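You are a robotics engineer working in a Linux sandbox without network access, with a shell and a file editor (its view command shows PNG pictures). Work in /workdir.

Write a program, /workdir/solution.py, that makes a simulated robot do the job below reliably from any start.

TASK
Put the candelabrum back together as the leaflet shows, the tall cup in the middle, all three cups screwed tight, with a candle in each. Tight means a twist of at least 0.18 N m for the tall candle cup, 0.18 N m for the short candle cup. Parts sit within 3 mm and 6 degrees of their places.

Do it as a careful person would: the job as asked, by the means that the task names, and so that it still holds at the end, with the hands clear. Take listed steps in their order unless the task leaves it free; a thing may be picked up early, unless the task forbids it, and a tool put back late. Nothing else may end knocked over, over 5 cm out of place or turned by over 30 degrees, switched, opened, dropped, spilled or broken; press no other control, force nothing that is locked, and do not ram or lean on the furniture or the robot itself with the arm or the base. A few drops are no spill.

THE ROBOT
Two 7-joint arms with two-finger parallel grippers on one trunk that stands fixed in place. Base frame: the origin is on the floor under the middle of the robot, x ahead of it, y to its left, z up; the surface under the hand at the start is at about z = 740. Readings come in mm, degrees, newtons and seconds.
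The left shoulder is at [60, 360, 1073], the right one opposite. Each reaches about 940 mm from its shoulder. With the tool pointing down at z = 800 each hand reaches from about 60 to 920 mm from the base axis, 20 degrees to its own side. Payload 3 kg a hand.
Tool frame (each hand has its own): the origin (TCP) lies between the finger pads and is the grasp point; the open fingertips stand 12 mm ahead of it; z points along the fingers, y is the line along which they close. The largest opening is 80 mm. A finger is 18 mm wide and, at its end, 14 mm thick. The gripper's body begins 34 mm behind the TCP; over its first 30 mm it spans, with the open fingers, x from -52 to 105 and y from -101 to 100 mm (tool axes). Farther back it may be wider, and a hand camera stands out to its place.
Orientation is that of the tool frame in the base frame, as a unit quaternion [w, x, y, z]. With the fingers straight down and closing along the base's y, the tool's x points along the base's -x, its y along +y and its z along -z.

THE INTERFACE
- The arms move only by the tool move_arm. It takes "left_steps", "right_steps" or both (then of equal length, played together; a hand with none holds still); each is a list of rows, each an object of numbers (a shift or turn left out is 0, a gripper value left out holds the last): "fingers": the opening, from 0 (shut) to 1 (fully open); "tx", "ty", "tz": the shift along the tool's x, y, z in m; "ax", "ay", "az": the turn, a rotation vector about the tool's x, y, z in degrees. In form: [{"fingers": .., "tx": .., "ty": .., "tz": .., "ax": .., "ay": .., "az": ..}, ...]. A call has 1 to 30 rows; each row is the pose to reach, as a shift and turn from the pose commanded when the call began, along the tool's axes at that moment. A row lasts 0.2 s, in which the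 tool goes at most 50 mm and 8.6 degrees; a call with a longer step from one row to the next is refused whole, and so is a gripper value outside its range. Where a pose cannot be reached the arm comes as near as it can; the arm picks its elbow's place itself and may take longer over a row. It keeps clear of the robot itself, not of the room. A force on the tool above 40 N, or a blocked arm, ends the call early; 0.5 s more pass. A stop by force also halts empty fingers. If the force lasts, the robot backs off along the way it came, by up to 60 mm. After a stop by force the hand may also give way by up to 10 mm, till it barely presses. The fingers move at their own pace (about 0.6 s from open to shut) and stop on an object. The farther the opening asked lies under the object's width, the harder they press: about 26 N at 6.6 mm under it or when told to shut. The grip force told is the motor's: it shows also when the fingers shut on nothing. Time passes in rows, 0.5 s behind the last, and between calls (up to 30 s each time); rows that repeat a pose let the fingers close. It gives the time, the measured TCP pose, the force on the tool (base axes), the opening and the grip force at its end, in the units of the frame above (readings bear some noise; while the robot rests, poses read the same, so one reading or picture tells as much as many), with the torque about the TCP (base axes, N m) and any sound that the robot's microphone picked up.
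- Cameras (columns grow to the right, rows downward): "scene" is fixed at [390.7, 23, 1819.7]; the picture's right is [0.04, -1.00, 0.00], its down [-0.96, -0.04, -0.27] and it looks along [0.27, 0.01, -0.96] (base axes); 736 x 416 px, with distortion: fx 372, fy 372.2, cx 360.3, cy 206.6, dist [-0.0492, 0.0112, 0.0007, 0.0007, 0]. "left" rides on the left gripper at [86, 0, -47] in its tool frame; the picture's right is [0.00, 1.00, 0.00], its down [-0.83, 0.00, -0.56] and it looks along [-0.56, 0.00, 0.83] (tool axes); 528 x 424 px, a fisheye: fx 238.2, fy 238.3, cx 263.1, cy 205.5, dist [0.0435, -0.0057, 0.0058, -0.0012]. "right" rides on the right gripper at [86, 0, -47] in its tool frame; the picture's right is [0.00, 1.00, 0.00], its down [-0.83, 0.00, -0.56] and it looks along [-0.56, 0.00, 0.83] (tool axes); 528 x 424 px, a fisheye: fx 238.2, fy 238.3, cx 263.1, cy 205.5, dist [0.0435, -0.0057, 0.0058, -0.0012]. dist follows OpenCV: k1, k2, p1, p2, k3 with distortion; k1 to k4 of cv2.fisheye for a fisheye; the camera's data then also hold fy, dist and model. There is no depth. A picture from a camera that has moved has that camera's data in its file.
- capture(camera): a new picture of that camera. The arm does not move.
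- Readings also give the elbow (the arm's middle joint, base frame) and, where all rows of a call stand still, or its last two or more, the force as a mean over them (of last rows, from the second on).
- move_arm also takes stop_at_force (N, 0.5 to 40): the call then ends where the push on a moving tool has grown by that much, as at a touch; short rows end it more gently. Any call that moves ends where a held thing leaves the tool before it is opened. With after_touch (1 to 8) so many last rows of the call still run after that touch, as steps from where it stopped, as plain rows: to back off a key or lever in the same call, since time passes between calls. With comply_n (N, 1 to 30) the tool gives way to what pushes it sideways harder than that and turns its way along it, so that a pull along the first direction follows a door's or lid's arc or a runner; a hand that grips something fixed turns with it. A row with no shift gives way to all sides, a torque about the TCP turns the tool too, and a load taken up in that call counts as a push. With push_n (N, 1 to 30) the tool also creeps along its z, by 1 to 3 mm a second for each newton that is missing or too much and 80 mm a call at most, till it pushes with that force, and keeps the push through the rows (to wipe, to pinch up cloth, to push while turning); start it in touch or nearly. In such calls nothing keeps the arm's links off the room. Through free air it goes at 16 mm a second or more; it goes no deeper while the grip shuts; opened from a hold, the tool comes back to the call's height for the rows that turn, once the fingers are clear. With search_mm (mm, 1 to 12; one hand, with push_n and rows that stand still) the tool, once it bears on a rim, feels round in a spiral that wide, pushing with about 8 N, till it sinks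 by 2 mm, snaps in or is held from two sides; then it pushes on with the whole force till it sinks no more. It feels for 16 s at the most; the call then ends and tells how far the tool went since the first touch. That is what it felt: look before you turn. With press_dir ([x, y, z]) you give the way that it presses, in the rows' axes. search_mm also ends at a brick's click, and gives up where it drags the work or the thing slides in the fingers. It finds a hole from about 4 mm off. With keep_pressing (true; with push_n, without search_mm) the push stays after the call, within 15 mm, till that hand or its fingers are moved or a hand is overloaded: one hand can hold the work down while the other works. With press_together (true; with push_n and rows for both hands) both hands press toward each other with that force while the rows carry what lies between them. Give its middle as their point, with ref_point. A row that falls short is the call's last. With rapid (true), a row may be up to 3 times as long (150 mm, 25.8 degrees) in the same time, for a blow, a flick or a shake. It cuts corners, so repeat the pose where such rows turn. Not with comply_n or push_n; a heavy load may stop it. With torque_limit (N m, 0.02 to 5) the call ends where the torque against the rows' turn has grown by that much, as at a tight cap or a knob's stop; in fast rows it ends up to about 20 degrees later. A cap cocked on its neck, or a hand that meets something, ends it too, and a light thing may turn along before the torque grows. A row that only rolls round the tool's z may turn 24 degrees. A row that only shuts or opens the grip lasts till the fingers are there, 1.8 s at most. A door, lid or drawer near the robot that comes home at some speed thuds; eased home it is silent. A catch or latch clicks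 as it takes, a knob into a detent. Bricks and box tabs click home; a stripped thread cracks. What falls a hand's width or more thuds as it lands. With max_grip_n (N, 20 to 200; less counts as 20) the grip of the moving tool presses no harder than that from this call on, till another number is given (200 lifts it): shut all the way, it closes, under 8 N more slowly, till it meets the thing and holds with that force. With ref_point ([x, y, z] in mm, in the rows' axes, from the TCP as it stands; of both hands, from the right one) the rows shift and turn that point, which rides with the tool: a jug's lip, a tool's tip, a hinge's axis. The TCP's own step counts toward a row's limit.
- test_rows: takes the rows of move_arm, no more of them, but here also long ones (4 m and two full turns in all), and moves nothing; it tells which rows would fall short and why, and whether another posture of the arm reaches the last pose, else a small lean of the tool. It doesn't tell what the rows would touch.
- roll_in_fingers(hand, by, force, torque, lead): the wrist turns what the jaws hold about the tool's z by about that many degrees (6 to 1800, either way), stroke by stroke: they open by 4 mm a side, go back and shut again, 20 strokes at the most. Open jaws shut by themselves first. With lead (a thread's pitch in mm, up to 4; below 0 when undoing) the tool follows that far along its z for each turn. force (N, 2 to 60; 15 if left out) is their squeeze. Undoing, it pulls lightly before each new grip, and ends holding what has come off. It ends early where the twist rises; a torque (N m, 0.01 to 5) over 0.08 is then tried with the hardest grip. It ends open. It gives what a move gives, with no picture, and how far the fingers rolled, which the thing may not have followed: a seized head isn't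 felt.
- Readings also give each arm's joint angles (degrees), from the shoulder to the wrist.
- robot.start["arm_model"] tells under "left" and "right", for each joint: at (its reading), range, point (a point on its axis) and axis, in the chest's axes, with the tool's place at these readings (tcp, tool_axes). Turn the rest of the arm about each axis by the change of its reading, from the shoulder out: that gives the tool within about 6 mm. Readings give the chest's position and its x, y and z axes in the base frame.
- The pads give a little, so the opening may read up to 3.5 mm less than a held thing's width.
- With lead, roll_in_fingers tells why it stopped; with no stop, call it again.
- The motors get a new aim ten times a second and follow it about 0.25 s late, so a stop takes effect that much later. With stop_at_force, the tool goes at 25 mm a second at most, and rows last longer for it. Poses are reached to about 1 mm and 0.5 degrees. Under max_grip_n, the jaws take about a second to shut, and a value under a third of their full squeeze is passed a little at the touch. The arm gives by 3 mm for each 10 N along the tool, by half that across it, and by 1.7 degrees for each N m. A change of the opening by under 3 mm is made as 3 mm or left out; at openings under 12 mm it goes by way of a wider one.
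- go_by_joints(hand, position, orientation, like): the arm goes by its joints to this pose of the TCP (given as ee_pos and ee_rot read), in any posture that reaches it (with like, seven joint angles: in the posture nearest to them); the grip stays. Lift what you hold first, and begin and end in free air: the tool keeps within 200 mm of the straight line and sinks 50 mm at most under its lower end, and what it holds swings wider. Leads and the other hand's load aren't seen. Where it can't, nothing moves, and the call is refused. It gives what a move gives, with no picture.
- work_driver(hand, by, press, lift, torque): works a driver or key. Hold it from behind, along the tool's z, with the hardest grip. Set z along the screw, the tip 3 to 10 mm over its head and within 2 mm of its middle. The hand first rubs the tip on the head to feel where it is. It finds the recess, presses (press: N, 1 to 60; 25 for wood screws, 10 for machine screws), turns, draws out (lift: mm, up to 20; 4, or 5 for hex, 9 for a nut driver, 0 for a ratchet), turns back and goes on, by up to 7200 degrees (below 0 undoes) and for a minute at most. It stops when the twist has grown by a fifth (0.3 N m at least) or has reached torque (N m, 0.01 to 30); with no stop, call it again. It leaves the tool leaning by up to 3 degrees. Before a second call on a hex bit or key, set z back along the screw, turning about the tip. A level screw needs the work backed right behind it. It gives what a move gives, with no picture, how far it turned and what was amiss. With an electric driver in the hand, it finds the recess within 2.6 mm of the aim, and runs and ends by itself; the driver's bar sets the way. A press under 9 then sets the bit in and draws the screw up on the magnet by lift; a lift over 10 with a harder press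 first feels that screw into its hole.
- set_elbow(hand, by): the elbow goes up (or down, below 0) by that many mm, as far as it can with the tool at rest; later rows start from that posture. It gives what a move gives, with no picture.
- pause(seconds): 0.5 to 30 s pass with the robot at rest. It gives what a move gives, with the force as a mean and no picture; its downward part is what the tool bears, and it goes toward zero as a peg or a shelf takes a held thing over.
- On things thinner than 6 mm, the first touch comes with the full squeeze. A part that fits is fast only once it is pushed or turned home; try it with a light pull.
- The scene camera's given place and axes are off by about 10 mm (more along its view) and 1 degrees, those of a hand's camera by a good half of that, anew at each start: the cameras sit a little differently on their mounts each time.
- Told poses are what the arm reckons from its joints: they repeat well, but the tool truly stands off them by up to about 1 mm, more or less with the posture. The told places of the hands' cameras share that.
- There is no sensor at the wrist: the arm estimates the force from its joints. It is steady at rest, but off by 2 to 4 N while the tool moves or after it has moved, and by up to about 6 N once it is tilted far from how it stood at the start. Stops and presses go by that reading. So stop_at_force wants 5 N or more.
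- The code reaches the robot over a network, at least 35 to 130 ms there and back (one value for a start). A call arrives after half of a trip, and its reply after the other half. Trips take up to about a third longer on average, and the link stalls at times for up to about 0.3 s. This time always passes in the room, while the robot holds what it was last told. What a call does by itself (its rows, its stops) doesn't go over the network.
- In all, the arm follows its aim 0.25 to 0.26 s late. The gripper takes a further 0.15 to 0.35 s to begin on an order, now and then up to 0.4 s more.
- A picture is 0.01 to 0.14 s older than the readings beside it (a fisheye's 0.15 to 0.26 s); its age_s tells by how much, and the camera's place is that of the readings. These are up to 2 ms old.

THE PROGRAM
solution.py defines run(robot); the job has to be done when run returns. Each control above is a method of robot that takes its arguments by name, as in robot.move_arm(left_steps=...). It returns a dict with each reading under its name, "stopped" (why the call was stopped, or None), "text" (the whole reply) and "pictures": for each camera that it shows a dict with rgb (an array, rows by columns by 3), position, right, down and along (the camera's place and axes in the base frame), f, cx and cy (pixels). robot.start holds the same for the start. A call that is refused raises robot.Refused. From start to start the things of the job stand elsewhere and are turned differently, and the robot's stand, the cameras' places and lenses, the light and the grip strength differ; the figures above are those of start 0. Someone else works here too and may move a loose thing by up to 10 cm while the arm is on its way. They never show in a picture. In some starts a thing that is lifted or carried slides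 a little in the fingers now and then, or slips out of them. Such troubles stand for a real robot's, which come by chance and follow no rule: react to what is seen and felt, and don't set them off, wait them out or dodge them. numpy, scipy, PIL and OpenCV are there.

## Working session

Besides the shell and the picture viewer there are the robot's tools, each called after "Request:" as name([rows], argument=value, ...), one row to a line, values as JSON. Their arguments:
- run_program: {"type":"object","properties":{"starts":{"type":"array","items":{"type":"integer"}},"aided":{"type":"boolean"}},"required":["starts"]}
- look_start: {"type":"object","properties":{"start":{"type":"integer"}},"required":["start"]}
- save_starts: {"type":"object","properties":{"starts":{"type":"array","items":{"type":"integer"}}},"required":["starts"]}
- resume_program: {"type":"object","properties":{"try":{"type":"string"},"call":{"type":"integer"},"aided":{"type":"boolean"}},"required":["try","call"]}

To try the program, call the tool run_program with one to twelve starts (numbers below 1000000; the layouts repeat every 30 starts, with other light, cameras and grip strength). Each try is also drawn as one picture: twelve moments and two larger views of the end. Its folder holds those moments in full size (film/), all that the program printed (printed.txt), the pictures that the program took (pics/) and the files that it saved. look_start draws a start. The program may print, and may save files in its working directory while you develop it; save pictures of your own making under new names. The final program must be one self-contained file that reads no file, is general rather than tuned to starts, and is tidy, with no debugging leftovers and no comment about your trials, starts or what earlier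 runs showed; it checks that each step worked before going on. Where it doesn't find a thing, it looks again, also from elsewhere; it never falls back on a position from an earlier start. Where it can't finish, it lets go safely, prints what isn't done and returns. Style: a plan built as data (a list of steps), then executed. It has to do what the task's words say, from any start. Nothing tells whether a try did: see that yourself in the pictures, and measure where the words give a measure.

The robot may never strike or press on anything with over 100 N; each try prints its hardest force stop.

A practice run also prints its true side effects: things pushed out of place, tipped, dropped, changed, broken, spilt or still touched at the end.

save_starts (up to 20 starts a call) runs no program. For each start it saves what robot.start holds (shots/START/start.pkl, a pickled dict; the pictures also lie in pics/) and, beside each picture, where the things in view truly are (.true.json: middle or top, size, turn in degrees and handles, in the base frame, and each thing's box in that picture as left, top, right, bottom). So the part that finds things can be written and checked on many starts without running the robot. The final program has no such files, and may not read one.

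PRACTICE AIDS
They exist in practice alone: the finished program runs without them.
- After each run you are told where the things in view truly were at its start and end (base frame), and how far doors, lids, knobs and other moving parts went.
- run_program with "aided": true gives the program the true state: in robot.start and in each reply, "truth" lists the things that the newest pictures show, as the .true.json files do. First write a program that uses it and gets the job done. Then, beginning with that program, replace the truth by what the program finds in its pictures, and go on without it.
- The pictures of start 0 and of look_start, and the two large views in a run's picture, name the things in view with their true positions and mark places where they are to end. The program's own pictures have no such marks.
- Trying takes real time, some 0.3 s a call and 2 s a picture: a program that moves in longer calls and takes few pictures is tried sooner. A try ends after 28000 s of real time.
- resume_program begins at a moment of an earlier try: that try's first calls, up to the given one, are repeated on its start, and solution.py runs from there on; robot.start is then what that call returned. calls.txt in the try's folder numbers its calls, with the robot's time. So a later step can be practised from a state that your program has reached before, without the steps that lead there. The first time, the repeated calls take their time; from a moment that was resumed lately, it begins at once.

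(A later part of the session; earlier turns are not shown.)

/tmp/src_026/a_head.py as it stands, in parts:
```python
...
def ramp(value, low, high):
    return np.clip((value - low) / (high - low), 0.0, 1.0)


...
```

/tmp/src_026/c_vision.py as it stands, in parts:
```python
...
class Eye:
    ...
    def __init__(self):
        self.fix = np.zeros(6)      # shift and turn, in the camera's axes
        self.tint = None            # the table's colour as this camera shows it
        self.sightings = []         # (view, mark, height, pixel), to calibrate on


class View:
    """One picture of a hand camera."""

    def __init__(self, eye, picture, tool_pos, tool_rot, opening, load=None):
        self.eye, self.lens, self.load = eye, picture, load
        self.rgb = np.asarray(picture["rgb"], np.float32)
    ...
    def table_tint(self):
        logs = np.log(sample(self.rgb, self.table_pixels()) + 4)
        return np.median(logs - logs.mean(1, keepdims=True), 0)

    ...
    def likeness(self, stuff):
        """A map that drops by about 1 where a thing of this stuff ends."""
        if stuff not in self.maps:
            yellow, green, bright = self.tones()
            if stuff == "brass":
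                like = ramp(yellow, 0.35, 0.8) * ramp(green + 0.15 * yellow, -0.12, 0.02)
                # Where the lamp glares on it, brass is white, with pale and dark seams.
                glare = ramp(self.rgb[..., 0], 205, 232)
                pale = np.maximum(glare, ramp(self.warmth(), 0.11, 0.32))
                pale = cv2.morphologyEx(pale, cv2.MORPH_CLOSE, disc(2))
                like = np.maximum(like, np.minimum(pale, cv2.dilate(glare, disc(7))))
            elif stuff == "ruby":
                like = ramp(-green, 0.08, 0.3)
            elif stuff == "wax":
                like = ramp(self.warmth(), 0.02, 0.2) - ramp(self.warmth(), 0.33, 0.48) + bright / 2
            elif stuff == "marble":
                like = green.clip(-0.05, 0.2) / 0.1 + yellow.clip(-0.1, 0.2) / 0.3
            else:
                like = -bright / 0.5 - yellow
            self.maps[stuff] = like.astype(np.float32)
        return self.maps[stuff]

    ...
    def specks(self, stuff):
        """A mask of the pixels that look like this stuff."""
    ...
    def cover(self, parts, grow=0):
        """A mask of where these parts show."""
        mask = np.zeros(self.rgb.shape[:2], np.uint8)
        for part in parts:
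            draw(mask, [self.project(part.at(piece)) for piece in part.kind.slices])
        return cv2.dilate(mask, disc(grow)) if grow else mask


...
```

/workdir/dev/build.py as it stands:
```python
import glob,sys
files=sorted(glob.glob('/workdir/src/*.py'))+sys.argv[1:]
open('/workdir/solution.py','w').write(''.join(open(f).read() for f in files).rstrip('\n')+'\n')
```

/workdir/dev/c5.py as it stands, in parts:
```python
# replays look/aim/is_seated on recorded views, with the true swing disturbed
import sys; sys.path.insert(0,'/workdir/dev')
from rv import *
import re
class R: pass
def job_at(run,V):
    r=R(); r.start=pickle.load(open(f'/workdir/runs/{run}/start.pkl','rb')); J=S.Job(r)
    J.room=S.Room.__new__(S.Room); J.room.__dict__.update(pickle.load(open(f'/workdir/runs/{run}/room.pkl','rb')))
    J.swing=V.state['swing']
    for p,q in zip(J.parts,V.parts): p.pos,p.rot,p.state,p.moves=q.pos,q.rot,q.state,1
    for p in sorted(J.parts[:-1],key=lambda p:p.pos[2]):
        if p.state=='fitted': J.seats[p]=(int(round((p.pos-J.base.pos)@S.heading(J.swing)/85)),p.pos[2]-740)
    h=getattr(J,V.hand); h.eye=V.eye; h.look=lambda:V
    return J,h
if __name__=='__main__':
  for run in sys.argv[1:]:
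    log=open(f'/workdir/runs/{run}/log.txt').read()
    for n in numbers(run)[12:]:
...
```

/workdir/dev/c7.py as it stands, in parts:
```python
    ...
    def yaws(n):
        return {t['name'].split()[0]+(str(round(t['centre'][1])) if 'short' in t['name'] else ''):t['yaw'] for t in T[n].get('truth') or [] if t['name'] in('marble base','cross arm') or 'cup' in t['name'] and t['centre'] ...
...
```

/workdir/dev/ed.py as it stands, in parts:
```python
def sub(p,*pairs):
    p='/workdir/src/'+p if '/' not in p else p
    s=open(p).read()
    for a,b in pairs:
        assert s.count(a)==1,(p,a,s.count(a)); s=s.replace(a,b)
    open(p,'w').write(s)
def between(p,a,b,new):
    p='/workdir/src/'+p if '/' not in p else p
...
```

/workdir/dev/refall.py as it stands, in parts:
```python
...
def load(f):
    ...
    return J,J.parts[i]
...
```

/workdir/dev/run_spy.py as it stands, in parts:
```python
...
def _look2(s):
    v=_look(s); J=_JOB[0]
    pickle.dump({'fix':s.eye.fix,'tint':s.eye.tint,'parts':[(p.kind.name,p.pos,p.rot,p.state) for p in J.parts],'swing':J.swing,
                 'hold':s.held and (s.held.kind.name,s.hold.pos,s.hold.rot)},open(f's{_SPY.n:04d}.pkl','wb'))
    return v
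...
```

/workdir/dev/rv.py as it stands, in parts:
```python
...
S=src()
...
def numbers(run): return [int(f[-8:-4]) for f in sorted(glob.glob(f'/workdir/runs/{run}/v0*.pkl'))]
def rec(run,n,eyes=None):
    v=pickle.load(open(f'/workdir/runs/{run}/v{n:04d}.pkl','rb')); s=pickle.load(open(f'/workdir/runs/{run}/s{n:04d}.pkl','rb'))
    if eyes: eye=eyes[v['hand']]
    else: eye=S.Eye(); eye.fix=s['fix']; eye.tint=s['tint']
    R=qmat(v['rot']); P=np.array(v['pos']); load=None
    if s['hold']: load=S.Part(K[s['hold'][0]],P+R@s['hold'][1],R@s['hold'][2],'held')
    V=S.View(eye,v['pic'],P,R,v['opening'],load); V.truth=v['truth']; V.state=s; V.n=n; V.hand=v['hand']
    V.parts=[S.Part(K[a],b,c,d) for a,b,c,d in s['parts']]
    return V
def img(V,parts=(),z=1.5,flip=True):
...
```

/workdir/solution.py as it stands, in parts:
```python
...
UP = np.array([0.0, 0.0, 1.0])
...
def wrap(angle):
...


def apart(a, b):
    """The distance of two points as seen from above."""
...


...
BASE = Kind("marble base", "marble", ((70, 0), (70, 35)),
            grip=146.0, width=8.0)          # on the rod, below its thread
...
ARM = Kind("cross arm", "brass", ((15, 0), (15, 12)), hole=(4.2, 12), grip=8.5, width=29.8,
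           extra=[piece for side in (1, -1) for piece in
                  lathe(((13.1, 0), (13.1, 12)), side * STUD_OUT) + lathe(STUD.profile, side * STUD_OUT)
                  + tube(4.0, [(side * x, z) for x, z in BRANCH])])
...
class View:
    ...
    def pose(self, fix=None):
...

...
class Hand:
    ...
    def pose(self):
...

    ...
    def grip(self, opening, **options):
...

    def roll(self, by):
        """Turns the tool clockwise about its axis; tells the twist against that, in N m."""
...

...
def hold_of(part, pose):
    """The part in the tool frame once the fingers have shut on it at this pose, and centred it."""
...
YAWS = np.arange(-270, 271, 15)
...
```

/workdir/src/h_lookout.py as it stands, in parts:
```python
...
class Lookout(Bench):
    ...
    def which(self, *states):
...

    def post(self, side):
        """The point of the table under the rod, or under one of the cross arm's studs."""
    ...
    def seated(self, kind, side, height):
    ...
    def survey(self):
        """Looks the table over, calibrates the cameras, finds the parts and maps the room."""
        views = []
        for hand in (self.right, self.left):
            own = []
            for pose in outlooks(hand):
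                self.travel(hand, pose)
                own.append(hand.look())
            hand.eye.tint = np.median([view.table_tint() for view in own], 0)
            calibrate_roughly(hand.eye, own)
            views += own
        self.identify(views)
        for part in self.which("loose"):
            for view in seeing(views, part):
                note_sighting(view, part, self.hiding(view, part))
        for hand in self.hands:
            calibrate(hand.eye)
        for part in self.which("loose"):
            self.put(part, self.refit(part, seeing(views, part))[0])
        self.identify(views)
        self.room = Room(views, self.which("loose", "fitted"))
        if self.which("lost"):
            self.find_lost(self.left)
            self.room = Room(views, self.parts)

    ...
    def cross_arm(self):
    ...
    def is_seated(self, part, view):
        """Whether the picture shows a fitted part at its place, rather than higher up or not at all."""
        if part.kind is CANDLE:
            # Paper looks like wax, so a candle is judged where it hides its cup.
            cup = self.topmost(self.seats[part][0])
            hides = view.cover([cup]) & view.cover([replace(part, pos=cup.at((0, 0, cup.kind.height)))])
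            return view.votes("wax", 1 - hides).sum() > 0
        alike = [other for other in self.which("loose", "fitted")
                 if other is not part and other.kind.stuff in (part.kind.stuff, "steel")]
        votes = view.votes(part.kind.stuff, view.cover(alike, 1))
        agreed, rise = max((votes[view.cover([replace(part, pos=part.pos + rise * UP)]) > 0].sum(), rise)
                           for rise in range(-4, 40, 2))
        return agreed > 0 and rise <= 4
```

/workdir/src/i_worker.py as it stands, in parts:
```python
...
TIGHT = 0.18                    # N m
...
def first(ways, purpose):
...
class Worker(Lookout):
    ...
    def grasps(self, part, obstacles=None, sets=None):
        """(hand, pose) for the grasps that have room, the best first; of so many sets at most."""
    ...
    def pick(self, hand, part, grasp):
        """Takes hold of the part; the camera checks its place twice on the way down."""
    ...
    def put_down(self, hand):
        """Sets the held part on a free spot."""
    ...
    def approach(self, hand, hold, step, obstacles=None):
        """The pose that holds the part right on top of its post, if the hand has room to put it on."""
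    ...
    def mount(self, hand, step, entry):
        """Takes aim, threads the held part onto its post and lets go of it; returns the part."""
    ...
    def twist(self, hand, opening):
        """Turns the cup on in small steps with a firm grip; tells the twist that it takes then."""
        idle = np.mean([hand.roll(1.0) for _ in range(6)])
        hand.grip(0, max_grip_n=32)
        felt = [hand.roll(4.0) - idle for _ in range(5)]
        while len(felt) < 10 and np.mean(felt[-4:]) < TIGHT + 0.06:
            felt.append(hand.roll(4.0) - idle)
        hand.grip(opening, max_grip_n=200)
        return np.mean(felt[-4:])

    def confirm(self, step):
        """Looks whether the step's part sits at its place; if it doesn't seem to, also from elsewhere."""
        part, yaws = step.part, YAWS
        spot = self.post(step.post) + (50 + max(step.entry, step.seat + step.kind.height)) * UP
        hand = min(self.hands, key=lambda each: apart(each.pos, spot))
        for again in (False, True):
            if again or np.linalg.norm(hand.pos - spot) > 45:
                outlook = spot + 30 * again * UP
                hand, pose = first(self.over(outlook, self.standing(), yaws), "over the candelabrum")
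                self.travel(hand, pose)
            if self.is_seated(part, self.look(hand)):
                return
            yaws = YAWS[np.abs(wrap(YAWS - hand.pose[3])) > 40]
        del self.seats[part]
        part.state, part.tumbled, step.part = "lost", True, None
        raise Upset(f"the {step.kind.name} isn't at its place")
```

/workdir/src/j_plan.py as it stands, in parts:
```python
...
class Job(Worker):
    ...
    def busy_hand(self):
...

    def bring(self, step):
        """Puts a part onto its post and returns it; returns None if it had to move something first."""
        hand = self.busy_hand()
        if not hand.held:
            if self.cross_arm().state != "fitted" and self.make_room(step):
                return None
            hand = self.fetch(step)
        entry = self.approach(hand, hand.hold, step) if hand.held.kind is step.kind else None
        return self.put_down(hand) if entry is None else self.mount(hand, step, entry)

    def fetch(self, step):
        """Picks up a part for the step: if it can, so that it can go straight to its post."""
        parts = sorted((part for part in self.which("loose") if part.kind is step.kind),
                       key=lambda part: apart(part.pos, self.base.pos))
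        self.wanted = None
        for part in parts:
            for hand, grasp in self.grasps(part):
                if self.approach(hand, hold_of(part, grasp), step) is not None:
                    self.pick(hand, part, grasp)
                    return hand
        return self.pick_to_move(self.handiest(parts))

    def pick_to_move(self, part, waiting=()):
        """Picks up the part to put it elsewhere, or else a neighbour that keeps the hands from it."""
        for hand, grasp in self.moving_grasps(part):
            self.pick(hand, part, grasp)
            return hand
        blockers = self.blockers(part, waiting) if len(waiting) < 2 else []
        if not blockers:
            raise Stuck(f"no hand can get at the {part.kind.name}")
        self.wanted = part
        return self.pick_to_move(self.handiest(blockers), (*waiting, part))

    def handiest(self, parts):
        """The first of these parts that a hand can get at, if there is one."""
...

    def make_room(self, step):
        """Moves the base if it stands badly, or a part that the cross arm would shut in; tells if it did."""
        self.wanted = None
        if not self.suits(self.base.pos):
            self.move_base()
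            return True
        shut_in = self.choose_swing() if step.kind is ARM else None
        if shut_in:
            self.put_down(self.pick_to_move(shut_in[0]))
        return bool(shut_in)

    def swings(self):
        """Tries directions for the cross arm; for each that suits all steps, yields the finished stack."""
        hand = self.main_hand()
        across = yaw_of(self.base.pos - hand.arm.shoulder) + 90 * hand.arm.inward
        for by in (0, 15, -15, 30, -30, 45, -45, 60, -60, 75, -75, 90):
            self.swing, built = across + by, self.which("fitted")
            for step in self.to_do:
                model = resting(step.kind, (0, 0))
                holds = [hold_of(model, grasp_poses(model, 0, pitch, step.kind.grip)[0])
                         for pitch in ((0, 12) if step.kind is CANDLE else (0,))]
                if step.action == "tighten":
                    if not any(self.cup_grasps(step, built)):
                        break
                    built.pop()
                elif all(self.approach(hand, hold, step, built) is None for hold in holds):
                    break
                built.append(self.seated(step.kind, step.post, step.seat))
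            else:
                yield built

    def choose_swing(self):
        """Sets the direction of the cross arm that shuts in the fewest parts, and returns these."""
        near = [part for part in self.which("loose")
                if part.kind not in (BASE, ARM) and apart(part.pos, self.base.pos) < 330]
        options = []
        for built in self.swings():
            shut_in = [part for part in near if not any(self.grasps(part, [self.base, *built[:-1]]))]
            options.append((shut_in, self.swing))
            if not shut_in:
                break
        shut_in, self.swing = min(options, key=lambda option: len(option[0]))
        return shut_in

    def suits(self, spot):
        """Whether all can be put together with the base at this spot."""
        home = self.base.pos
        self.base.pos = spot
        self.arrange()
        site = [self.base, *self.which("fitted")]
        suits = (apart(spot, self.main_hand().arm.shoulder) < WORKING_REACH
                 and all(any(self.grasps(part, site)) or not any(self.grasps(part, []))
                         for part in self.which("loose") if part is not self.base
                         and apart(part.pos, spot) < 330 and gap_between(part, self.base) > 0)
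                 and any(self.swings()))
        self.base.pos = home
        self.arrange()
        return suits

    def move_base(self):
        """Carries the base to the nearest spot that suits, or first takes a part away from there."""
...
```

```bash
cd /workdir && cat > /tmp/e1.py <<'EOF'
from ed import *
sub('c_vision.py',
("""        self.tint = None            # the table's colour as this camera shows it
""","""        self.tint = None            # the table's colour as this camera shows it
        self.white = None           # its reading of red where the lamp glares on brass
"""),
("""        self.sightings = []         # (view, mark, height, pixel), to calibrate on

""","""        self.sightings = []         # (view, mark, height, pixel), to calibrate on

    def learn_colours(self, views):
        self.tint = np.median([view.table_tint() for view in views], 0)
        reds = np.ravel([cv2.GaussianBlur(view.rgb[..., 0], (0, 0), 1.0) for view in views])
        self.white = max(180.0, np.partition(reds, -20)[-20])

"""),
("ramp(self.rgb[..., 0], 205, 232)","ramp(self.rgb[..., 0] / self.eye.white, 0.8, 0.91)"))
sub('h_lookout.py',("            hand.eye.tint = np.median([view.table_tint() for view in own], 0)\n","            hand.eye.learn_colours(own)\n"))
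EOF
/tmp/py /tmp/e1.py
python - <<'EOF'
p='/workdir/dev/rv.py'; s=open(p).read()
s=s.replace("eye.tint=s['tint']","eye.tint=s['tint']; eye.white=s.get('white') or white(run,v['hand'])")
s=s.replace("def rec(","""import functools
@functools.cache
def white(run,hand):
    vs=[pickle.load(open(f'/workdir/runs/{run}/v{n:04d}.pkl','rb')) for n in numbers(run)[:12]]
    r=np.ravel([cv2.GaussianBlur(np.asarray(v['pic']['rgb'],np.float32)[...,0],(0,0),1.0) for v in vs if v['hand']==hand] or [255.]*30)
    return float(np.partition(r,-20)[-20])
def rec(""",1)
open(p,'w').write(s)
p='/workdir/dev/run_spy.py'; s=open(p).read()
s=s.replace("'tint':s.eye.tint,","'tint':s.eye.tint,'white':s.eye.white,")
open(p,'w').write(s)
EOF
cat > dev/sv.py <<'EOF'
# is_seated statistics on all recorded confirmations
import sys; sys.path.insert(0,'/workdir/dev')
from c5 import *
def stats(J,part,view):
    alike=[o for o in J.which('loose','fitted') if o is not part and o.kind.stuff in (part.kind.stuff,'steel')]
    votes=view.votes(part.kind.stuff,view.cover(alike,1))
    agreed,rise=max((votes[view.cover([S.replace(part,pos=part.pos+r*S.UP)])>0].sum(),r) for r in range(-4,40,2))
    v=votes[view.cover([part])>0]
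    return int(agreed),rise,round((v>0).sum()/max(1,np.abs(v).sum()),2),int(np.abs(v).sum())
if __name__=='__main__':
  rows=[]
  for d in sorted(glob.glob('/workdir/runs/'+sys.argv[1])):
    run=d.split('/')[-1]
    if not os.path.exists(d+'/room.pkl'): continue
    log=open(d+'/log.txt').read()
    for m in re.finditer(r'\[(\d+) t=\d+\]    is_seated ([a-z ]+)@(\[.*\]) view -> (\w+)',log):
        if 'candle'==m[2] : continue
        V=rec(run,int(m[1])); J,h=job_at(run,V)
        p=min((p for p in J.which('fitted') if p.kind.name==m[2]),key=lambda p:np.linalg.norm(p.pos-eval(m[3])))
        rows.append((m[2],run,int(m[1]),m[4],stats(J,p,V),bool(J.is_seated(p,V))))
  for k in dict.fromkeys(r[0] for r in rows):
    R=sorted((r for r in rows if r[0]==k),key=lambda r:r[4][2])
    print(k,len(R),'share',np.percentile([r[4][2] for r in R],[0,10,50]),'rise',sorted({r[4][1] for r in R}),'pixels',np.percentile([r[4][3] for r in R],[0,50]))
    for r in R:
        if r[3]!='True' or not r[5] or r[4][2]<0.62: print('    ',*r[1:])
EOF
sed -i 's/^import re$/import re, os/' dev/c5.py; /tmp/py dev/sv.py '02[5-7]*'
```

```text
bell foot 20 share [0.94 0.95 0.97] rise [-2, 0, 2, 4] pixels [1678.  1865.5]
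fluted stem 20 share [0.87 0.87 0.95] rise [-2, 0, 2, 4] pixels [79.  99.5]
ruby glass ball 20 share [0.54 0.77 0.8 ] rise [-2, 0] pixels [ 881.  1026.5]
     027_start141 79 True (97, -2, np.float64(0.54), 1250) True
beaded collar 20 share [0.94 0.95 0.96] rise [-2, 0, 2, 4] pixels [475. 936.]
cross arm 21 share [0.75 0.8  0.85] rise [-4, -2, 0, 2, 4] pixels [3461. 4217.]
     027_start147 129 False (2757, -4, np.float64(0.8), 4414) True
spool neck 20 share [0.72 0.81 0.92] rise [-2, 0, 2] pixels [ 88. 104.]
     027_start147 148 False (64, -2, np.float64(0.76), 113) True
     027_start147 150 False (56, 0, np.float64(0.82), 88) True
drip pan 52 share [0.71 0.83 0.92] rise [-4, -2, 0, 2] pixels [1281. 1972.]
tall candle cup 36 share [0.92 0.94 0.97] rise [-2, 0, 2] pixels [ 826.  1693.5]
short candle cup 65 share [0.72 0.89 0.96] rise [-4, -2, 0, 2, 18] pixels [ 628. 1162.]
     025_start64 341 False (2116, 18, np.float64(0.99), 1562) False
```

```bash
cd /workdir && cat > /tmp/v.py <<'EOF'
from c5 import *
ims=[]
for run,n,stuff in (('025_start64',341,'brass'),('027_start141',79,'ruby'),('027_start147',150,'brass')):
    V=rec(run,n); J,h=job_at(run,V)
    a=img(V,J.which('fitted'),z=1.2); m=cv2.resize(V.specks(stuff).astype(np.uint8)[::-1,::-1]*255,a.shape[1::-1],interpolation=0)
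    ims.append(np.vstack([a,cv2.merge([m]*3)]))
cv2.imwrite('out/a.png',np.hstack(ims))
EOF
/tmp/py /tmp/v.py; grep -n "^\[3[34][0-9] " runs/025_start64/log.txt | head -30
```

```text
177:[331 t=776]    follow_swing view -> 0.00
178:[331 t=776]    put loose short candle cup@[624.0, -108.9, 740.0] -> short candle cup@[623.4, -106.9, 740.0] [0. 0. 1.]
179:[333 t=780]    lower [623.4, -106.9, 777.0, -75.0, 0.0] 10 -> -0.30
180:[334 t=781] mount left put the short candle cup (side) [622.9, 139.2, 936.7, -73.2, 0.2]
181:[336 t=785]    follow_swing view -> 0.00
182:[336 t=785]    hold changed short candle cup@[-0.3, 0.0, 36.7] short candle cup@[-0.3, -0.0, 36.7] [ 0.  0. -0.]
183:[336 t=785]    aim view 1 -> [621.5, 138.8, 900.0]
184:[338 t=789]    lower [621.4, 139.2, 928.2, -73.2, 0.2] 6 -> 0.90
185:[341 t=791]    follow_swing view -> 0.00
186:[341 t=791]    is_seated short candle cup@[621.5, 139.1, 892.5] view -> False
187:[343 t=794]    follow_swing view -> 0.00
188:[343 t=794]    is_seated short candle cup@[621.5, 139.1, 892.5] view -> True
189:[343 t=794] tighten tighten the short candle cup (side)
190:[345 t=798]    follow_swing view -> 0.00
191:[345 t=798]    aim view 1 -> [621.6, 136.2, 928.5]
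192:[347 t=801]    lower [621.6, 136.2, 926.0, 75.0, 0.0] 10 -> 0.30
193:[348 t=846]    run_down left short candle cup@[622.2, 139.0, 890.0] tighten the short candle cup (side) -> False
```

View /workdir/out/a.png

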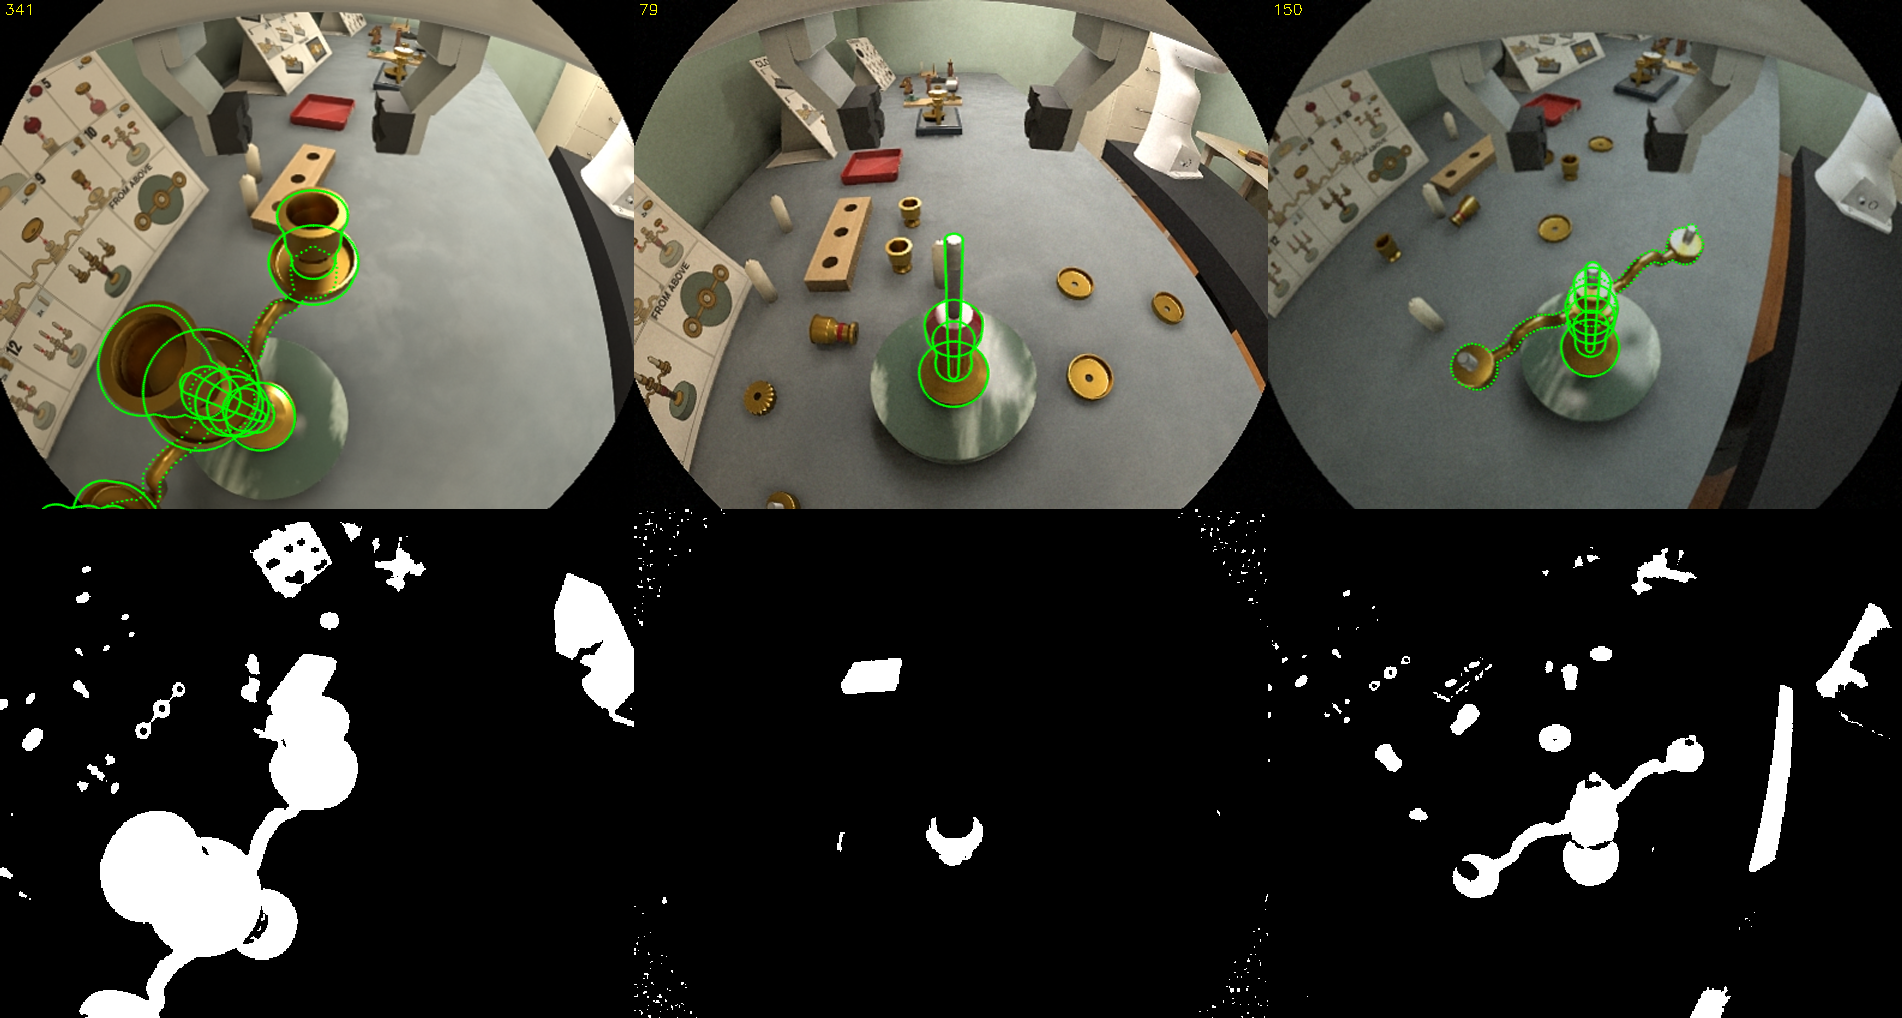

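```bash
cd /workdir && cp -r src /tmp/src_027 && cat > /tmp/e2.py <<'EOF'
from ed import *
sub('h_lookout.py',
("""        agreed, rise = max((votes[view.cover([replace(part, pos=part.pos + rise * UP)]) > 0].sum(), rise)
                           for rise in range(-4, 40, 2))
        return agreed > 0 and rise <= 4
""","""        polls = {rise: votes[view.cover([replace(part, pos=part.pos + rise * UP)]) > 0]
                 for rise in range(-4, 40, 2)}
        best = max(polls, key=lambda rise: polls[rise].sum())
        hangs = best > 4 and polls[best].sum() > 0
        return not hangs and polls[0].sum() > -0.3 * np.abs(polls[0]).sum()
"""))
sub('i_worker.py',
("""        idle = np.mean([hand.roll(1.0) for _ in range(6)])
        hand.grip(0, max_grip_n=32)
        felt = [hand.roll(4.0) - idle for _ in range(5)]
        while len(felt) < 10 and np.mean(felt[-4:]) < TIGHT + 0.06:
            felt.append(hand.roll(4.0) - idle)
        hand.grip(opening, max_grip_n=200)
        return np.mean(felt[-4:])
""","""        idle = [hand.roll(1.0) for _ in range(4)]
        hand.grip(0, max_grip_n=40)
        felt = [hand.roll(4.5) for _ in range(8)]
        hand.grip(opening, max_grip_n=200)
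        idle += [hand.roll(1.0) for _ in range(4)]
        return np.mean(felt[2:]) - np.mean(idle)
"""),
("for again in (False, True):","for again in (False, True, True):"),
("            yaws = YAWS[np.abs(wrap(YAWS - hand.pose[3])) > 40]\n","            yaws = yaws[np.abs(wrap(yaws - hand.pose[3])) > 40]\n"))
between('j_plan.py','    def bring(self, step):','    def pick_to_move(','''    def bring(self, step):
        """Puts a part onto its post and returns it; returns None if it had to move something first."""
        hand = self.busy_hand()
        if not hand.held:
            self.wanted = None
            if self.cross_arm().state != "fitted" and not self.suits(self.base.pos):
                return self.move_base()
            hand = self.fetch(step, self.next_parts(step))
        entry = self.approach(hand, hand.hold, step) if hand.held.kind is step.kind else None
        return self.put_down(hand) if entry is None else self.mount(hand, step, entry)

    def next_parts(self, step):
        """The parts of which one is to be taken now: first any that would get shut in, then the step's."""
        if step.kind is ARM:
            self.choose_swing()
        urgent = self.shut_in() if step.kind is ARM or self.cross_arm().state == "fitted" else []
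        parts = urgent or [part for part in self.which("loose") if part.kind is step.kind]
        return sorted(parts, key=lambda part: apart(part.pos, self.base.pos))

    def fetch(self, step, parts):
        """Picks up one of these parts: if it can, so that it can go straight to the step's post."""
        for part in parts:
            for hand, grasp in self.grasps(part) if part.kind is step.kind else ():
                if self.approach(hand, hold_of(part, grasp), step) is not None:
                    self.pick(hand, part, grasp)
                    return hand
        return self.pick_to_move(self.handiest(parts))

''')
between('j_plan.py','    def make_room(self, step):','    def swings(','''    def shut_in(self):
        """The loose parts that no hand could get at any more while the last steps are done."""
        built = [self.base, *self.which("fitted"),
                 *(self.seated(step.kind, step.post, step.seat) for step in self.to_do[:-1])]
        return [part for part in self.which("loose") if part.kind not in (BASE, ARM)
                and apart(part.pos, self.base.pos) < 330 and not any(self.grasps(part, built))]

''')
between('j_plan.py','    def choose_swing(self):','    def suits(','''    def choose_swing(self):
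        """Sets the direction of the cross arm that shuts in the fewest parts."""
        counts = {}
        for _ in self.swings():
            counts[self.swing] = len(self.shut_in())
            if not counts[self.swing]:
                break
        self.swing = min(counts, key=counts.get)

''')
sub('j_plan.py',
('"""Tries directions for the cross arm; for each that suits all steps, yields the finished stack."""','"""Tries directions for the cross arm, and yields True while it\'s set to one that suits all steps."""'),
("                yield built\n","                yield True\n"))
EOF
/tmp/py /tmp/e2.py && python dev/build.py && awk 'length>110' solution.py; /tmp/py dev/sv.py '02[5-7]*'; N=3 bash dev/dry.sh 1 3 4 16 9 27
```

```text
bell foot 20 share [0.94 0.95 0.97] rise [-2, 0, 2, 4] pixels [1678.  1865.5]
fluted stem 20 share [0.87 0.87 0.95] rise [-2, 0, 2, 4] pixels [79.  99.5]
ruby glass ball 20 share [0.54 0.77 0.8 ] rise [-2, 0] pixels [ 881.  1026.5]
     027_start141 79 True (97, -2, np.float64(0.54), 1250) True
beaded collar 20 share [0.94 0.95 0.96] rise [-2, 0, 2, 4] pixels [475. 936.]
cross arm 21 share [0.75 0.8  0.85] rise [-4, -2, 0, 2, 4] pixels [3461. 4217.]
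     027_start147 129 False (2757, -4, np.float64(0.8), 4414) True
spool neck 20 share [0.72 0.81 0.92] rise [-2, 0, 2] pixels [ 88. 104.]
     027_start147 148 False (64, -2, np.float64(0.76), 113) True
     027_start147 150 False (56, 0, np.float64(0.82), 88) True
drip pan 52 share [0.71 0.83 0.92] rise [-4, -2, 0, 2] pixels [1281. 1972.]
tall candle cup 36 share [0.92 0.94 0.97] rise [-2, 0, 2] pixels [ 826.  1693.5]
short candle cup 65 share [0.72 0.89 0.96] rise [-4, -2, 0, 2, 18] pixels [ 628. 1162.]
     025_start64 341 False (2116, 18, np.float64(0.99), 1562) False
1 ok t=784 calls=288 pics=72 resets=10 cpu=45 worst=(12, 1, [668.0, 264.0, 754.0, -0.0, 0.0]) swing=-99
     L:bell L:flut L:ruby L:bead L:cros L:spoo L:drip L:tall/24 v L:tall L:drip L:drip L:shor L:shor L:cand/12 L:cand R:cand/24
3 ok t=831 calls=314 pics=75 resets=17 cpu=48 worst=(5, 2, [720.0, 389.0, 755.0, -120.0, 12.0]) swing=-100
     L:marb ->[-30.   0.] L:bell L:flut/12 L:ruby L:bead/-24 L:cros L:spoo L:drip/12 L:tall/24 v L:tall L:drip L:drip L:shor L:shor/12 L:cand/12 L:cand/12 R:cand/24
4 ok t=840 calls=309 pics=75 resets=15 cpu=65 worst=(12, 2, [702.0, 395.0, 756.0, -105.0, 12.0]) swing=-103
     L:bell L:flut L:ruby L:bead L:cros L:spoo/12 L:drip/12 L:tall/12 _ R:tall/24 v L:tall L:drip L:drip L:shor L:shor L:cand L:cand/24 R:cand/12
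16 ok t=795 calls=293 pics=72 resets=13 cpu=42 worst=(9, 1, [739.0, 59.0, 755.0, 150.0, 12.0]) swing=-106
     L:bell L:flut L:ruby L:bead/12 L:cros L:spoo L:drip/12 L:tall/20 v L:tall L:drip L:drip L:shor L:shor L:cand L:cand/12 L:cand
9 ok t=818 calls=306 pics=75 resets=14 cpu=43 worst=(17, 1, [542.0, 130.0, 777.0, -75.0, 0.0]) swing=-102
     L:bell L:flut/12 L:ruby/12 L:bead L:cros L:spoo/12 L:drip L:tall/24 v L:tall L:drip L:drip L:shor L:shor L:cand/12 L:cand R:cand v L:cand
27 ok t=848 calls=321 pics=72 resets=25 cpu=40 worst=(29, 2, [524.0, 76.0, 754.0, 45.0, -0.0]) swing=-115
     L:bell L:flut L:ruby L:bead L:cros L:spoo L:drip R:tall/24 v L:tall L:drip L:drip L:shor L:shor L:cand/12 L:cand R:cand/-30
```

```bash
cd /workdir && cp -r src /tmp/src_029 && python dev/build.py dev/spy.py dev/run_spy.py
```

```text
(no output)
```

Request:
run_program(starts=[76,147,150,152,153,156])

```text
start 76: the program ran to its end; ended at 1039 s after 435 calls; force stops 0; side effects: none; picture: runs/029_start76/film.png
truly, at the start (base frame, mm): marble base middle [698.0, 183.0, 829.0], turned -4.0 degrees; bell foot middle [476.0, 55.0, 750.0], turned -157.0 degrees; fluted stem middle [676.0, 320.0, 760.0], turned 153.0 degrees; ruby glass ball middle [567.0, 488.0, 754.0], turned 110.0 degrees; beaded collar middle [537.0, 235.0, 745.0], turned 137.0 degrees; cross arm middle [795.0, 442.0, 753.0], turned -5.0 degrees; spool neck middle [581.0, 382.0, 749.0], turned -76.0 degrees; drip pan middle [475.0, 157.0, 745.0], turned -142.0 degrees; dinner candle middle [590.0, 215.0, 773.0], turned 78.0 degrees; drip pan middle [738.0, 60.0, 745.0], turned 159.0 degrees; dinner candle middle [555.0, -190.0, 773.0], turned 82.0 degrees; drip pan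 middle [484.0, -73.0, 745.0], turned 51.0 degrees; dinner candle middle [685.0, -194.0, 773.0], turned 163.0 degrees; tall candle cup middle [666.0, 8.0, 755.0], turned 15.0 degrees; short candle cup middle [670.0, -89.0, 758.0], turned -94.0 degrees; short candle cup middle [618.0, -59.0, 758.0], turned 53.0 degrees
truly, at the end (base frame, mm): marble base middle [697.0, 182.0, 829.0], turned -4.0 degrees; bell foot middle [697.0, 181.0, 785.0], turned -149.0 degrees; fluted stem middle [697.0, 182.0, 815.0], turned -119.0 degrees; ruby glass ball middle [697.0, 182.0, 849.0], turned 106.0 degrees; beaded collar middle [697.0, 182.0, 868.0], turned 133.0 degrees; cross arm middle [698.0, 182.0, 886.0], turned -106.0 degrees; spool neck middle [697.0, 182.0, 894.0], turned -107.0 degrees; drip pan middle [673.0, 101.0, 890.0], turned 8.0 degrees; dinner candle middle [674.0, 100.0, 939.0], turned 77.0 degrees; drip pan middle [697.0, 182.0, 908.0], turned -127.0 degrees; dinner candle middle [697.0, 181.0, 966.0], turned 81.0 degrees; drip pan middle [721.0, 264.0, 890.0], turned -69.0 degrees; dinner candle middle [721.0, 264.0, 939.0], turned 161.0 degrees; tall candle cup middle [697.0, 182.0, 929.0], turned -155.0 degrees; short candle cup middle [674.0, 100.0, 907.0], turned -135.0 degrees; short candle cup middle [721.0, 264.0, 907.0], turned 27.0 degrees
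Trying again: the fluted stem slipped out of the fingers.
Trying again: the fluted stem lies otherwise than it seemed to.
Trying again: the tall candle cup slipped out of the fingers.
The candelabrum is put together.
calls 435 t 1038.9 real 2447

start 147: the program ran to its end; ended at 1057 s after 466 calls; force stops 1, the hardest at 40 N; side effects: none; picture: runs/029_start147/film.png
truly, at the start (base frame, mm): marble base middle [392.0, 207.0, 829.0], turned 6.0 degrees; bell foot middle [773.0, 170.0, 750.0], turned -92.0 degrees; fluted stem middle [626.0, 53.0, 760.0], turned 177.0 degrees; ruby glass ball middle [545.0, 419.0, 754.0], turned -52.0 degrees; beaded collar middle [738.0, 321.0, 745.0], turned -124.0 degrees; cross arm middle [643.0, 399.0, 753.0], turned -95.0 degrees; spool neck middle [571.0, 557.0, 749.0], turned 16.0 degrees; drip pan middle [524.0, 76.0, 745.0], turned -143.0 degrees; dinner candle middle [707.0, 139.0, 773.0], turned -21.0 degrees; drip pan middle [571.0, -147.0, 745.0], turned 12.0 degrees; dinner candle middle [567.0, 274.0, 773.0], turned -171.0 degrees; drip pan middle [644.0, -55.0, 745.0], turned 117.0 degrees; dinner candle middle [877.0, -40.0, 773.0], turned 154.0 degrees; tall candle cup middle [662.0, 123.0, 755.0], turned 92.0 degrees; short candle cup middle [719.0, 237.0, 758.0], turned 113.0 degrees; short candle cup middle [570.0, -38.0, 758.0], turned 130.0 degrees
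truly, at the end (base frame, mm): marble base middle [392.0, 208.0, 829.0], turned 6.0 degrees; bell foot middle [391.0, 208.0, 785.0], turned -102.0 degrees; fluted stem middle [392.0, 208.0, 815.0], turned 167.0 degrees; ruby glass ball middle [392.0, 208.0, 849.0], turned -62.0 degrees; beaded collar middle [392.0, 207.0, 868.0], turned -134.0 degrees; cross arm middle [392.0, 207.0, 886.0], turned -117.0 degrees; drip pan middle [392.0, 207.0, 908.0], turned -154.0 degrees; dinner candle middle [430.0, 283.0, 939.0], turned -17.0 degrees; drip pan middle [430.0, 284.0, 890.0], turned -17.0 degrees; dinner candle middle [354.0, 131.0, 939.0], turned -166.0 degrees; drip pan middle [354.0, 132.0, 890.0], turned -156.0 degrees; dinner candle middle [392.0, 208.0, 966.0], turned 105.0 degrees; tall candle cup middle [392.0, 208.0, 929.0], turned -42.0 degrees; short candle cup middle [353.0, 132.0, 907.0], turned 92.0 degrees; short candle cup middle [430.0, 283.0, 907.0], turned 114.0 degrees; dial bridge middle [610.0, -510.0, 830.0], turned -90.0 degrees
Trying again: the drip pan isn't where it was.
Trying again: the drip pan slipped out of the fingers.
Trying again: the drip pan slipped out of the fingers.
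Trying again: the drip pan slipped out of the fingers.
The candelabrum is put together.
calls 466 t 1057.0 real 2434

start 150: the program ran to its end; ended at 944 s after 404 calls; force stops 0; side effects: none; picture: runs/029_start150/film.png
truly, at the start (base frame, mm): marble base middle [528.0, 154.0, 829.0], turned -101.0 degrees; bell foot middle [536.0, 309.0, 750.0], turned -102.0 degrees; fluted stem middle [433.0, 300.0, 760.0], turned 19.0 degrees; ruby glass ball middle [597.0, 389.0, 754.0], turned 13.0 degrees; beaded collar middle [797.0, 141.0, 745.0], turned 75.0 degrees; cross arm middle [768.0, 448.0, 753.0], turned 54.0 degrees; spool neck middle [657.0, 98.0, 749.0], turned 124.0 degrees; drip pan middle [641.0, 26.0, 745.0], turned -176.0 degrees; dinner candle middle [642.0, -32.0, 773.0], turned -163.0 degrees; drip pan middle [807.0, 51.0, 745.0], turned 31.0 degrees; dinner candle middle [592.0, -122.0, 773.0], turned -100.0 degrees; drip pan middle [558.0, -25.0, 745.0], turned -67.0 degrees; dinner candle middle [889.0, -207.0, 773.0], turned -148.0 degrees; tall candle cup middle [700.0, 219.0, 755.0], turned -158.0 degrees; short candle cup middle [733.0, 61.0, 758.0], turned -122.0 degrees; short candle cup middle [623.0, -181.0, 758.0], turned -133.0 degrees
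truly, at the end (base frame, mm): marble base middle [528.0, 154.0, 829.0], turned -101.0 degrees; bell foot middle [528.0, 154.0, 785.0], turned -111.0 degrees; fluted stem middle [528.0, 154.0, 815.0], turned 9.0 degrees; cross arm middle [528.0, 154.0, 886.0], turned 65.0 degrees; drip pan middle [528.0, 154.0, 908.0], turned 176.0 degrees; dinner candle middle [493.0, 76.0, 939.0], turned -172.0 degrees; drip pan middle [564.0, 231.0, 890.0], turned 36.0 degrees; dinner candle middle [564.0, 231.0, 939.0], turned -111.0 degrees; drip pan middle [492.0, 77.0, 890.0], turned -1.0 degrees; dinner candle middle [528.0, 154.0, 966.0], turned -142.0 degrees; tall candle cup middle [528.0, 154.0, 929.0], turned -35.0 degrees; short candle cup middle [564.0, 231.0, 907.0], turned -148.0 degrees; short candle cup middle [492.0, 77.0, 907.0], turned -146.0 degrees; knurled nut middle [610.0, -522.0, 832.0], turned -90.0 degrees; dial bridge middle [610.0, -610.0, 830.0], turned -90.0 degrees; escape wheel middle [601.0, -663.0, 805.0], turned -90.0 degrees
Trying again: the drip pan slipped out of the fingers.
The candelabrum is put together.
calls 404 t 944.1 real 2087

start 152: the program ran to its end; ended at 959 s after 386 calls; force stops 0; side effects: none; picture: runs/029_start152/film.png
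truly, at the start (base frame, mm): marble base middle [660.0, 215.0, 829.0], turned -90.0 degrees; bell foot middle [689.0, 376.0, 750.0], turned 5.0 degrees; fluted stem middle [560.0, 256.0, 760.0], turned 91.0 degrees; ruby glass ball middle [782.0, 485.0, 754.0], turned 169.0 degrees; beaded collar middle [864.0, 134.0, 745.0], turned -127.0 degrees; cross arm middle [480.0, 488.0, 753.0], turned -42.0 degrees; spool neck middle [470.0, 232.0, 749.0], turned -144.0 degrees; drip pan middle [519.0, 154.0, 745.0], turned -51.0 degrees; dinner candle middle [890.0, -199.0, 773.0], turned -164.0 degrees; drip pan middle [782.0, 119.0, 745.0], turned -170.0 degrees; dinner candle middle [757.0, 50.0, 773.0], turned -39.0 degrees; drip pan middle [673.0, -141.0, 745.0], turned -50.0 degrees; dinner candle middle [669.0, -11.0, 773.0], turned 100.0 degrees; tall candle cup middle [783.0, 269.0, 755.0], turned -113.0 degrees; short candle cup middle [590.0, 105.0, 758.0], turned 57.0 degrees; short candle cup middle [513.0, 61.0, 758.0], turned -20.0 degrees
truly, at the end (base frame, mm): marble base middle [660.0, 215.0, 829.0], turned -91.0 degrees; bell foot middle [660.0, 215.0, 785.0], turned 6.0 degrees; fluted stem middle [660.0, 215.0, 815.0], turned 92.0 degrees; ruby glass ball middle [660.0, 215.0, 849.0], turned 169.0 degrees; beaded collar middle [660.0, 215.0, 868.0], turned -128.0 degrees; cross arm middle [660.0, 215.0, 886.0], turned 14.0 degrees; spool neck middle [661.0, 216.0, 894.0], turned -129.0 degrees; drip pan middle [660.0, 215.0, 908.0], turned -51.0 degrees; dinner candle middle [660.0, 214.0, 966.0], turned -164.0 degrees; drip pan middle [579.0, 194.0, 890.0], turned 130.0 degrees; dinner candle middle [578.0, 195.0, 939.0], turned -40.0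 degrees; drip pan middle [742.0, 235.0, 890.0], turned -52.0 degrees; dinner candle middle [742.0, 237.0, 939.0], turned 98.0 degrees; tall candle cup middle [660.0, 215.0, 929.0], turned 8.0 degrees; short candle cup middle [743.0, 236.0, 907.0], turned 35.0 degrees; short candle cup middle [578.0, 195.0, 907.0], turned -42.0 degrees
The candelabrum is put together.
calls 386 t 958.8 real 2197

start 153: the program ran to its end; ended at 970 s after 425 calls; force stops 0; side effects: none; picture: runs/029_start153/film.png
truly, at the start (base frame, mm): marble base middle [702.0, 250.0, 829.0], turned -72.0 degrees; bell foot middle [522.0, 131.0, 750.0], turned 75.0 degrees; fluted stem middle [685.0, 563.0, 760.0], turned 86.0 degrees; ruby glass ball middle [635.0, 376.0, 754.0], turned -172.0 degrees; beaded collar middle [862.0, 202.0, 745.0], turned 50.0 degrees; cross arm middle [829.0, 485.0, 753.0], turned 112.0 degrees; spool neck middle [631.0, 481.0, 749.0], turned 49.0 degrees; drip pan middle [719.0, 388.0, 745.0], turned -143.0 degrees; dinner candle middle [833.0, 304.0, 773.0], turned 73.0 degrees; drip pan middle [611.0, 0.0, 745.0], turned -170.0 degrees; dinner candle middle [598.0, -240.0, 773.0], turned -20.0 degrees; drip pan middle [440.0, 111.0, 745.0], turned 164.0 degrees; dinner candle middle [879.0, -74.0, 773.0], turned -169.0 degrees; tall candle cup middle [798.0, 116.0, 755.0], turned 52.0 degrees; short candle cup middle [637.0, 65.0, 758.0], turned 127.0 degrees; short candle cup middle [711.0, -135.0, 758.0], turned 79.0 degrees
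truly, at the end (base frame, mm): marble base middle [671.0, 250.0, 829.0], turned -73.0 degrees; bell foot middle [671.0, 250.0, 785.0], turned 79.0 degrees; fluted stem middle [671.0, 249.0, 815.0], turned 76.0 degrees; ruby glass ball middle [671.0, 250.0, 849.0], turned 178.0 degrees; beaded collar middle [671.0, 249.0, 868.0], turned 54.0 degrees; cross arm middle [671.0, 250.0, 886.0], turned 79.0 degrees; spool neck middle [671.0, 250.0, 894.0], turned 69.0 degrees; drip pan middle [671.0, 250.0, 908.0], turned -139.0 degrees; dinner candle middle [655.0, 166.0, 939.0], turned 77.0 degrees; drip pan middle [655.0, 167.0, 890.0], turned -31.0 degrees; dinner candle middle [687.0, 332.0, 939.0], turned -16.0 degrees; drip pan middle [688.0, 334.0, 890.0], turned 48.0 degrees; dinner candle middle [671.0, 250.0, 966.0], turned -150.0 degrees; tall candle cup middle [671.0, 250.0, 929.0], turned 48.0 degrees; short candle cup middle [688.0, 333.0, 907.0], turned 110.0 degrees; short candle cup middle [655.0, 167.0, 907.0], turned 64.0 degrees
Trying again: the tall candle cup doesn't look as expected.
The candelabrum is put together.
calls 425 t 969.7 real 2181

start 156: the program ran to its end; ended at 1042 s after 424 calls; force stops 0; side effects: none; picture: runs/029_start156/film.png
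truly, at the start (base frame, mm): marble base middle [660.0, 215.0, 829.0], turned -90.0 degrees; bell foot middle [582.0, 431.0, 750.0], turned 68.0 degrees; fluted stem middle [785.0, 208.0, 760.0], turned 70.0 degrees; ruby glass ball middle [692.0, 327.0, 754.0], turned 166.0 degrees; beaded collar middle [812.0, 269.0, 745.0], turned -84.0 degrees; cross arm middle [831.0, 417.0, 753.0], turned -100.0 degrees; spool neck middle [660.0, 389.0, 749.0], turned -22.0 degrees; drip pan middle [447.0, 222.0, 745.0], turned 77.0 degrees; dinner candle middle [815.0, 119.0, 773.0], turned -143.0 degrees; drip pan middle [617.0, -156.0, 745.0], turned -152.0 degrees; dinner candle middle [480.0, 20.0, 773.0], turned 49.0 degrees; drip pan middle [614.0, -23.0, 745.0], turned -111.0 degrees; dinner candle middle [733.0, -113.0, 773.0], turned 64.0 degrees; tall candle cup middle [533.0, 243.0, 755.0], turned 146.0 degrees; short candle cup middle [616.0, 103.0, 758.0], turned 31.0 degrees; short candle cup middle [690.0, -184.0, 758.0], turned -33.0 degrees
truly, at the end (base frame, mm): marble base middle [665.0, 210.0, 829.0], turned -95.0 degrees; bell foot middle [665.0, 210.0, 785.0], turned 65.0 degrees; fluted stem middle [664.0, 210.0, 815.0], turned 61.0 degrees; ruby glass ball middle [664.0, 210.0, 849.0], turned 159.0 degrees; beaded collar middle [665.0, 210.0, 868.0], turned -88.0 degrees; cross arm middle [665.0, 210.0, 886.0], turned -79.0 degrees; spool neck middle [664.0, 210.0, 894.0], turned -13.0 degrees; drip pan middle [664.0, 210.0, 908.0], turned 57.0 degrees; dinner candle middle [680.0, 126.0, 939.0], turned -139.0 degrees; drip pan middle [649.0, 293.0, 890.0], turned 143.0 degrees; dinner candle middle [650.0, 293.0, 939.0], turned 58.0 degrees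; drip pan middle [680.0, 126.0, 890.0], turned -11.0 degrees; dinner candle middle [665.0, 210.0, 966.0], turned 76.0 degrees; tall candle cup middle [665.0, 210.0, 929.0], turned -72.0 degrees; short candle cup middle [649.0, 293.0, 907.0], turned -22.0 degrees; short candle cup middle [680.0, 126.0, 907.0], turned -11.0 degrees
Trying again: the bell foot slipped out of the fingers.
Trying again: the tall candle cup isn't where it was.
Trying again: the marble base isn't where it was.
The candelabrum is put together.
calls 424 t 1042.2 real 2415
```

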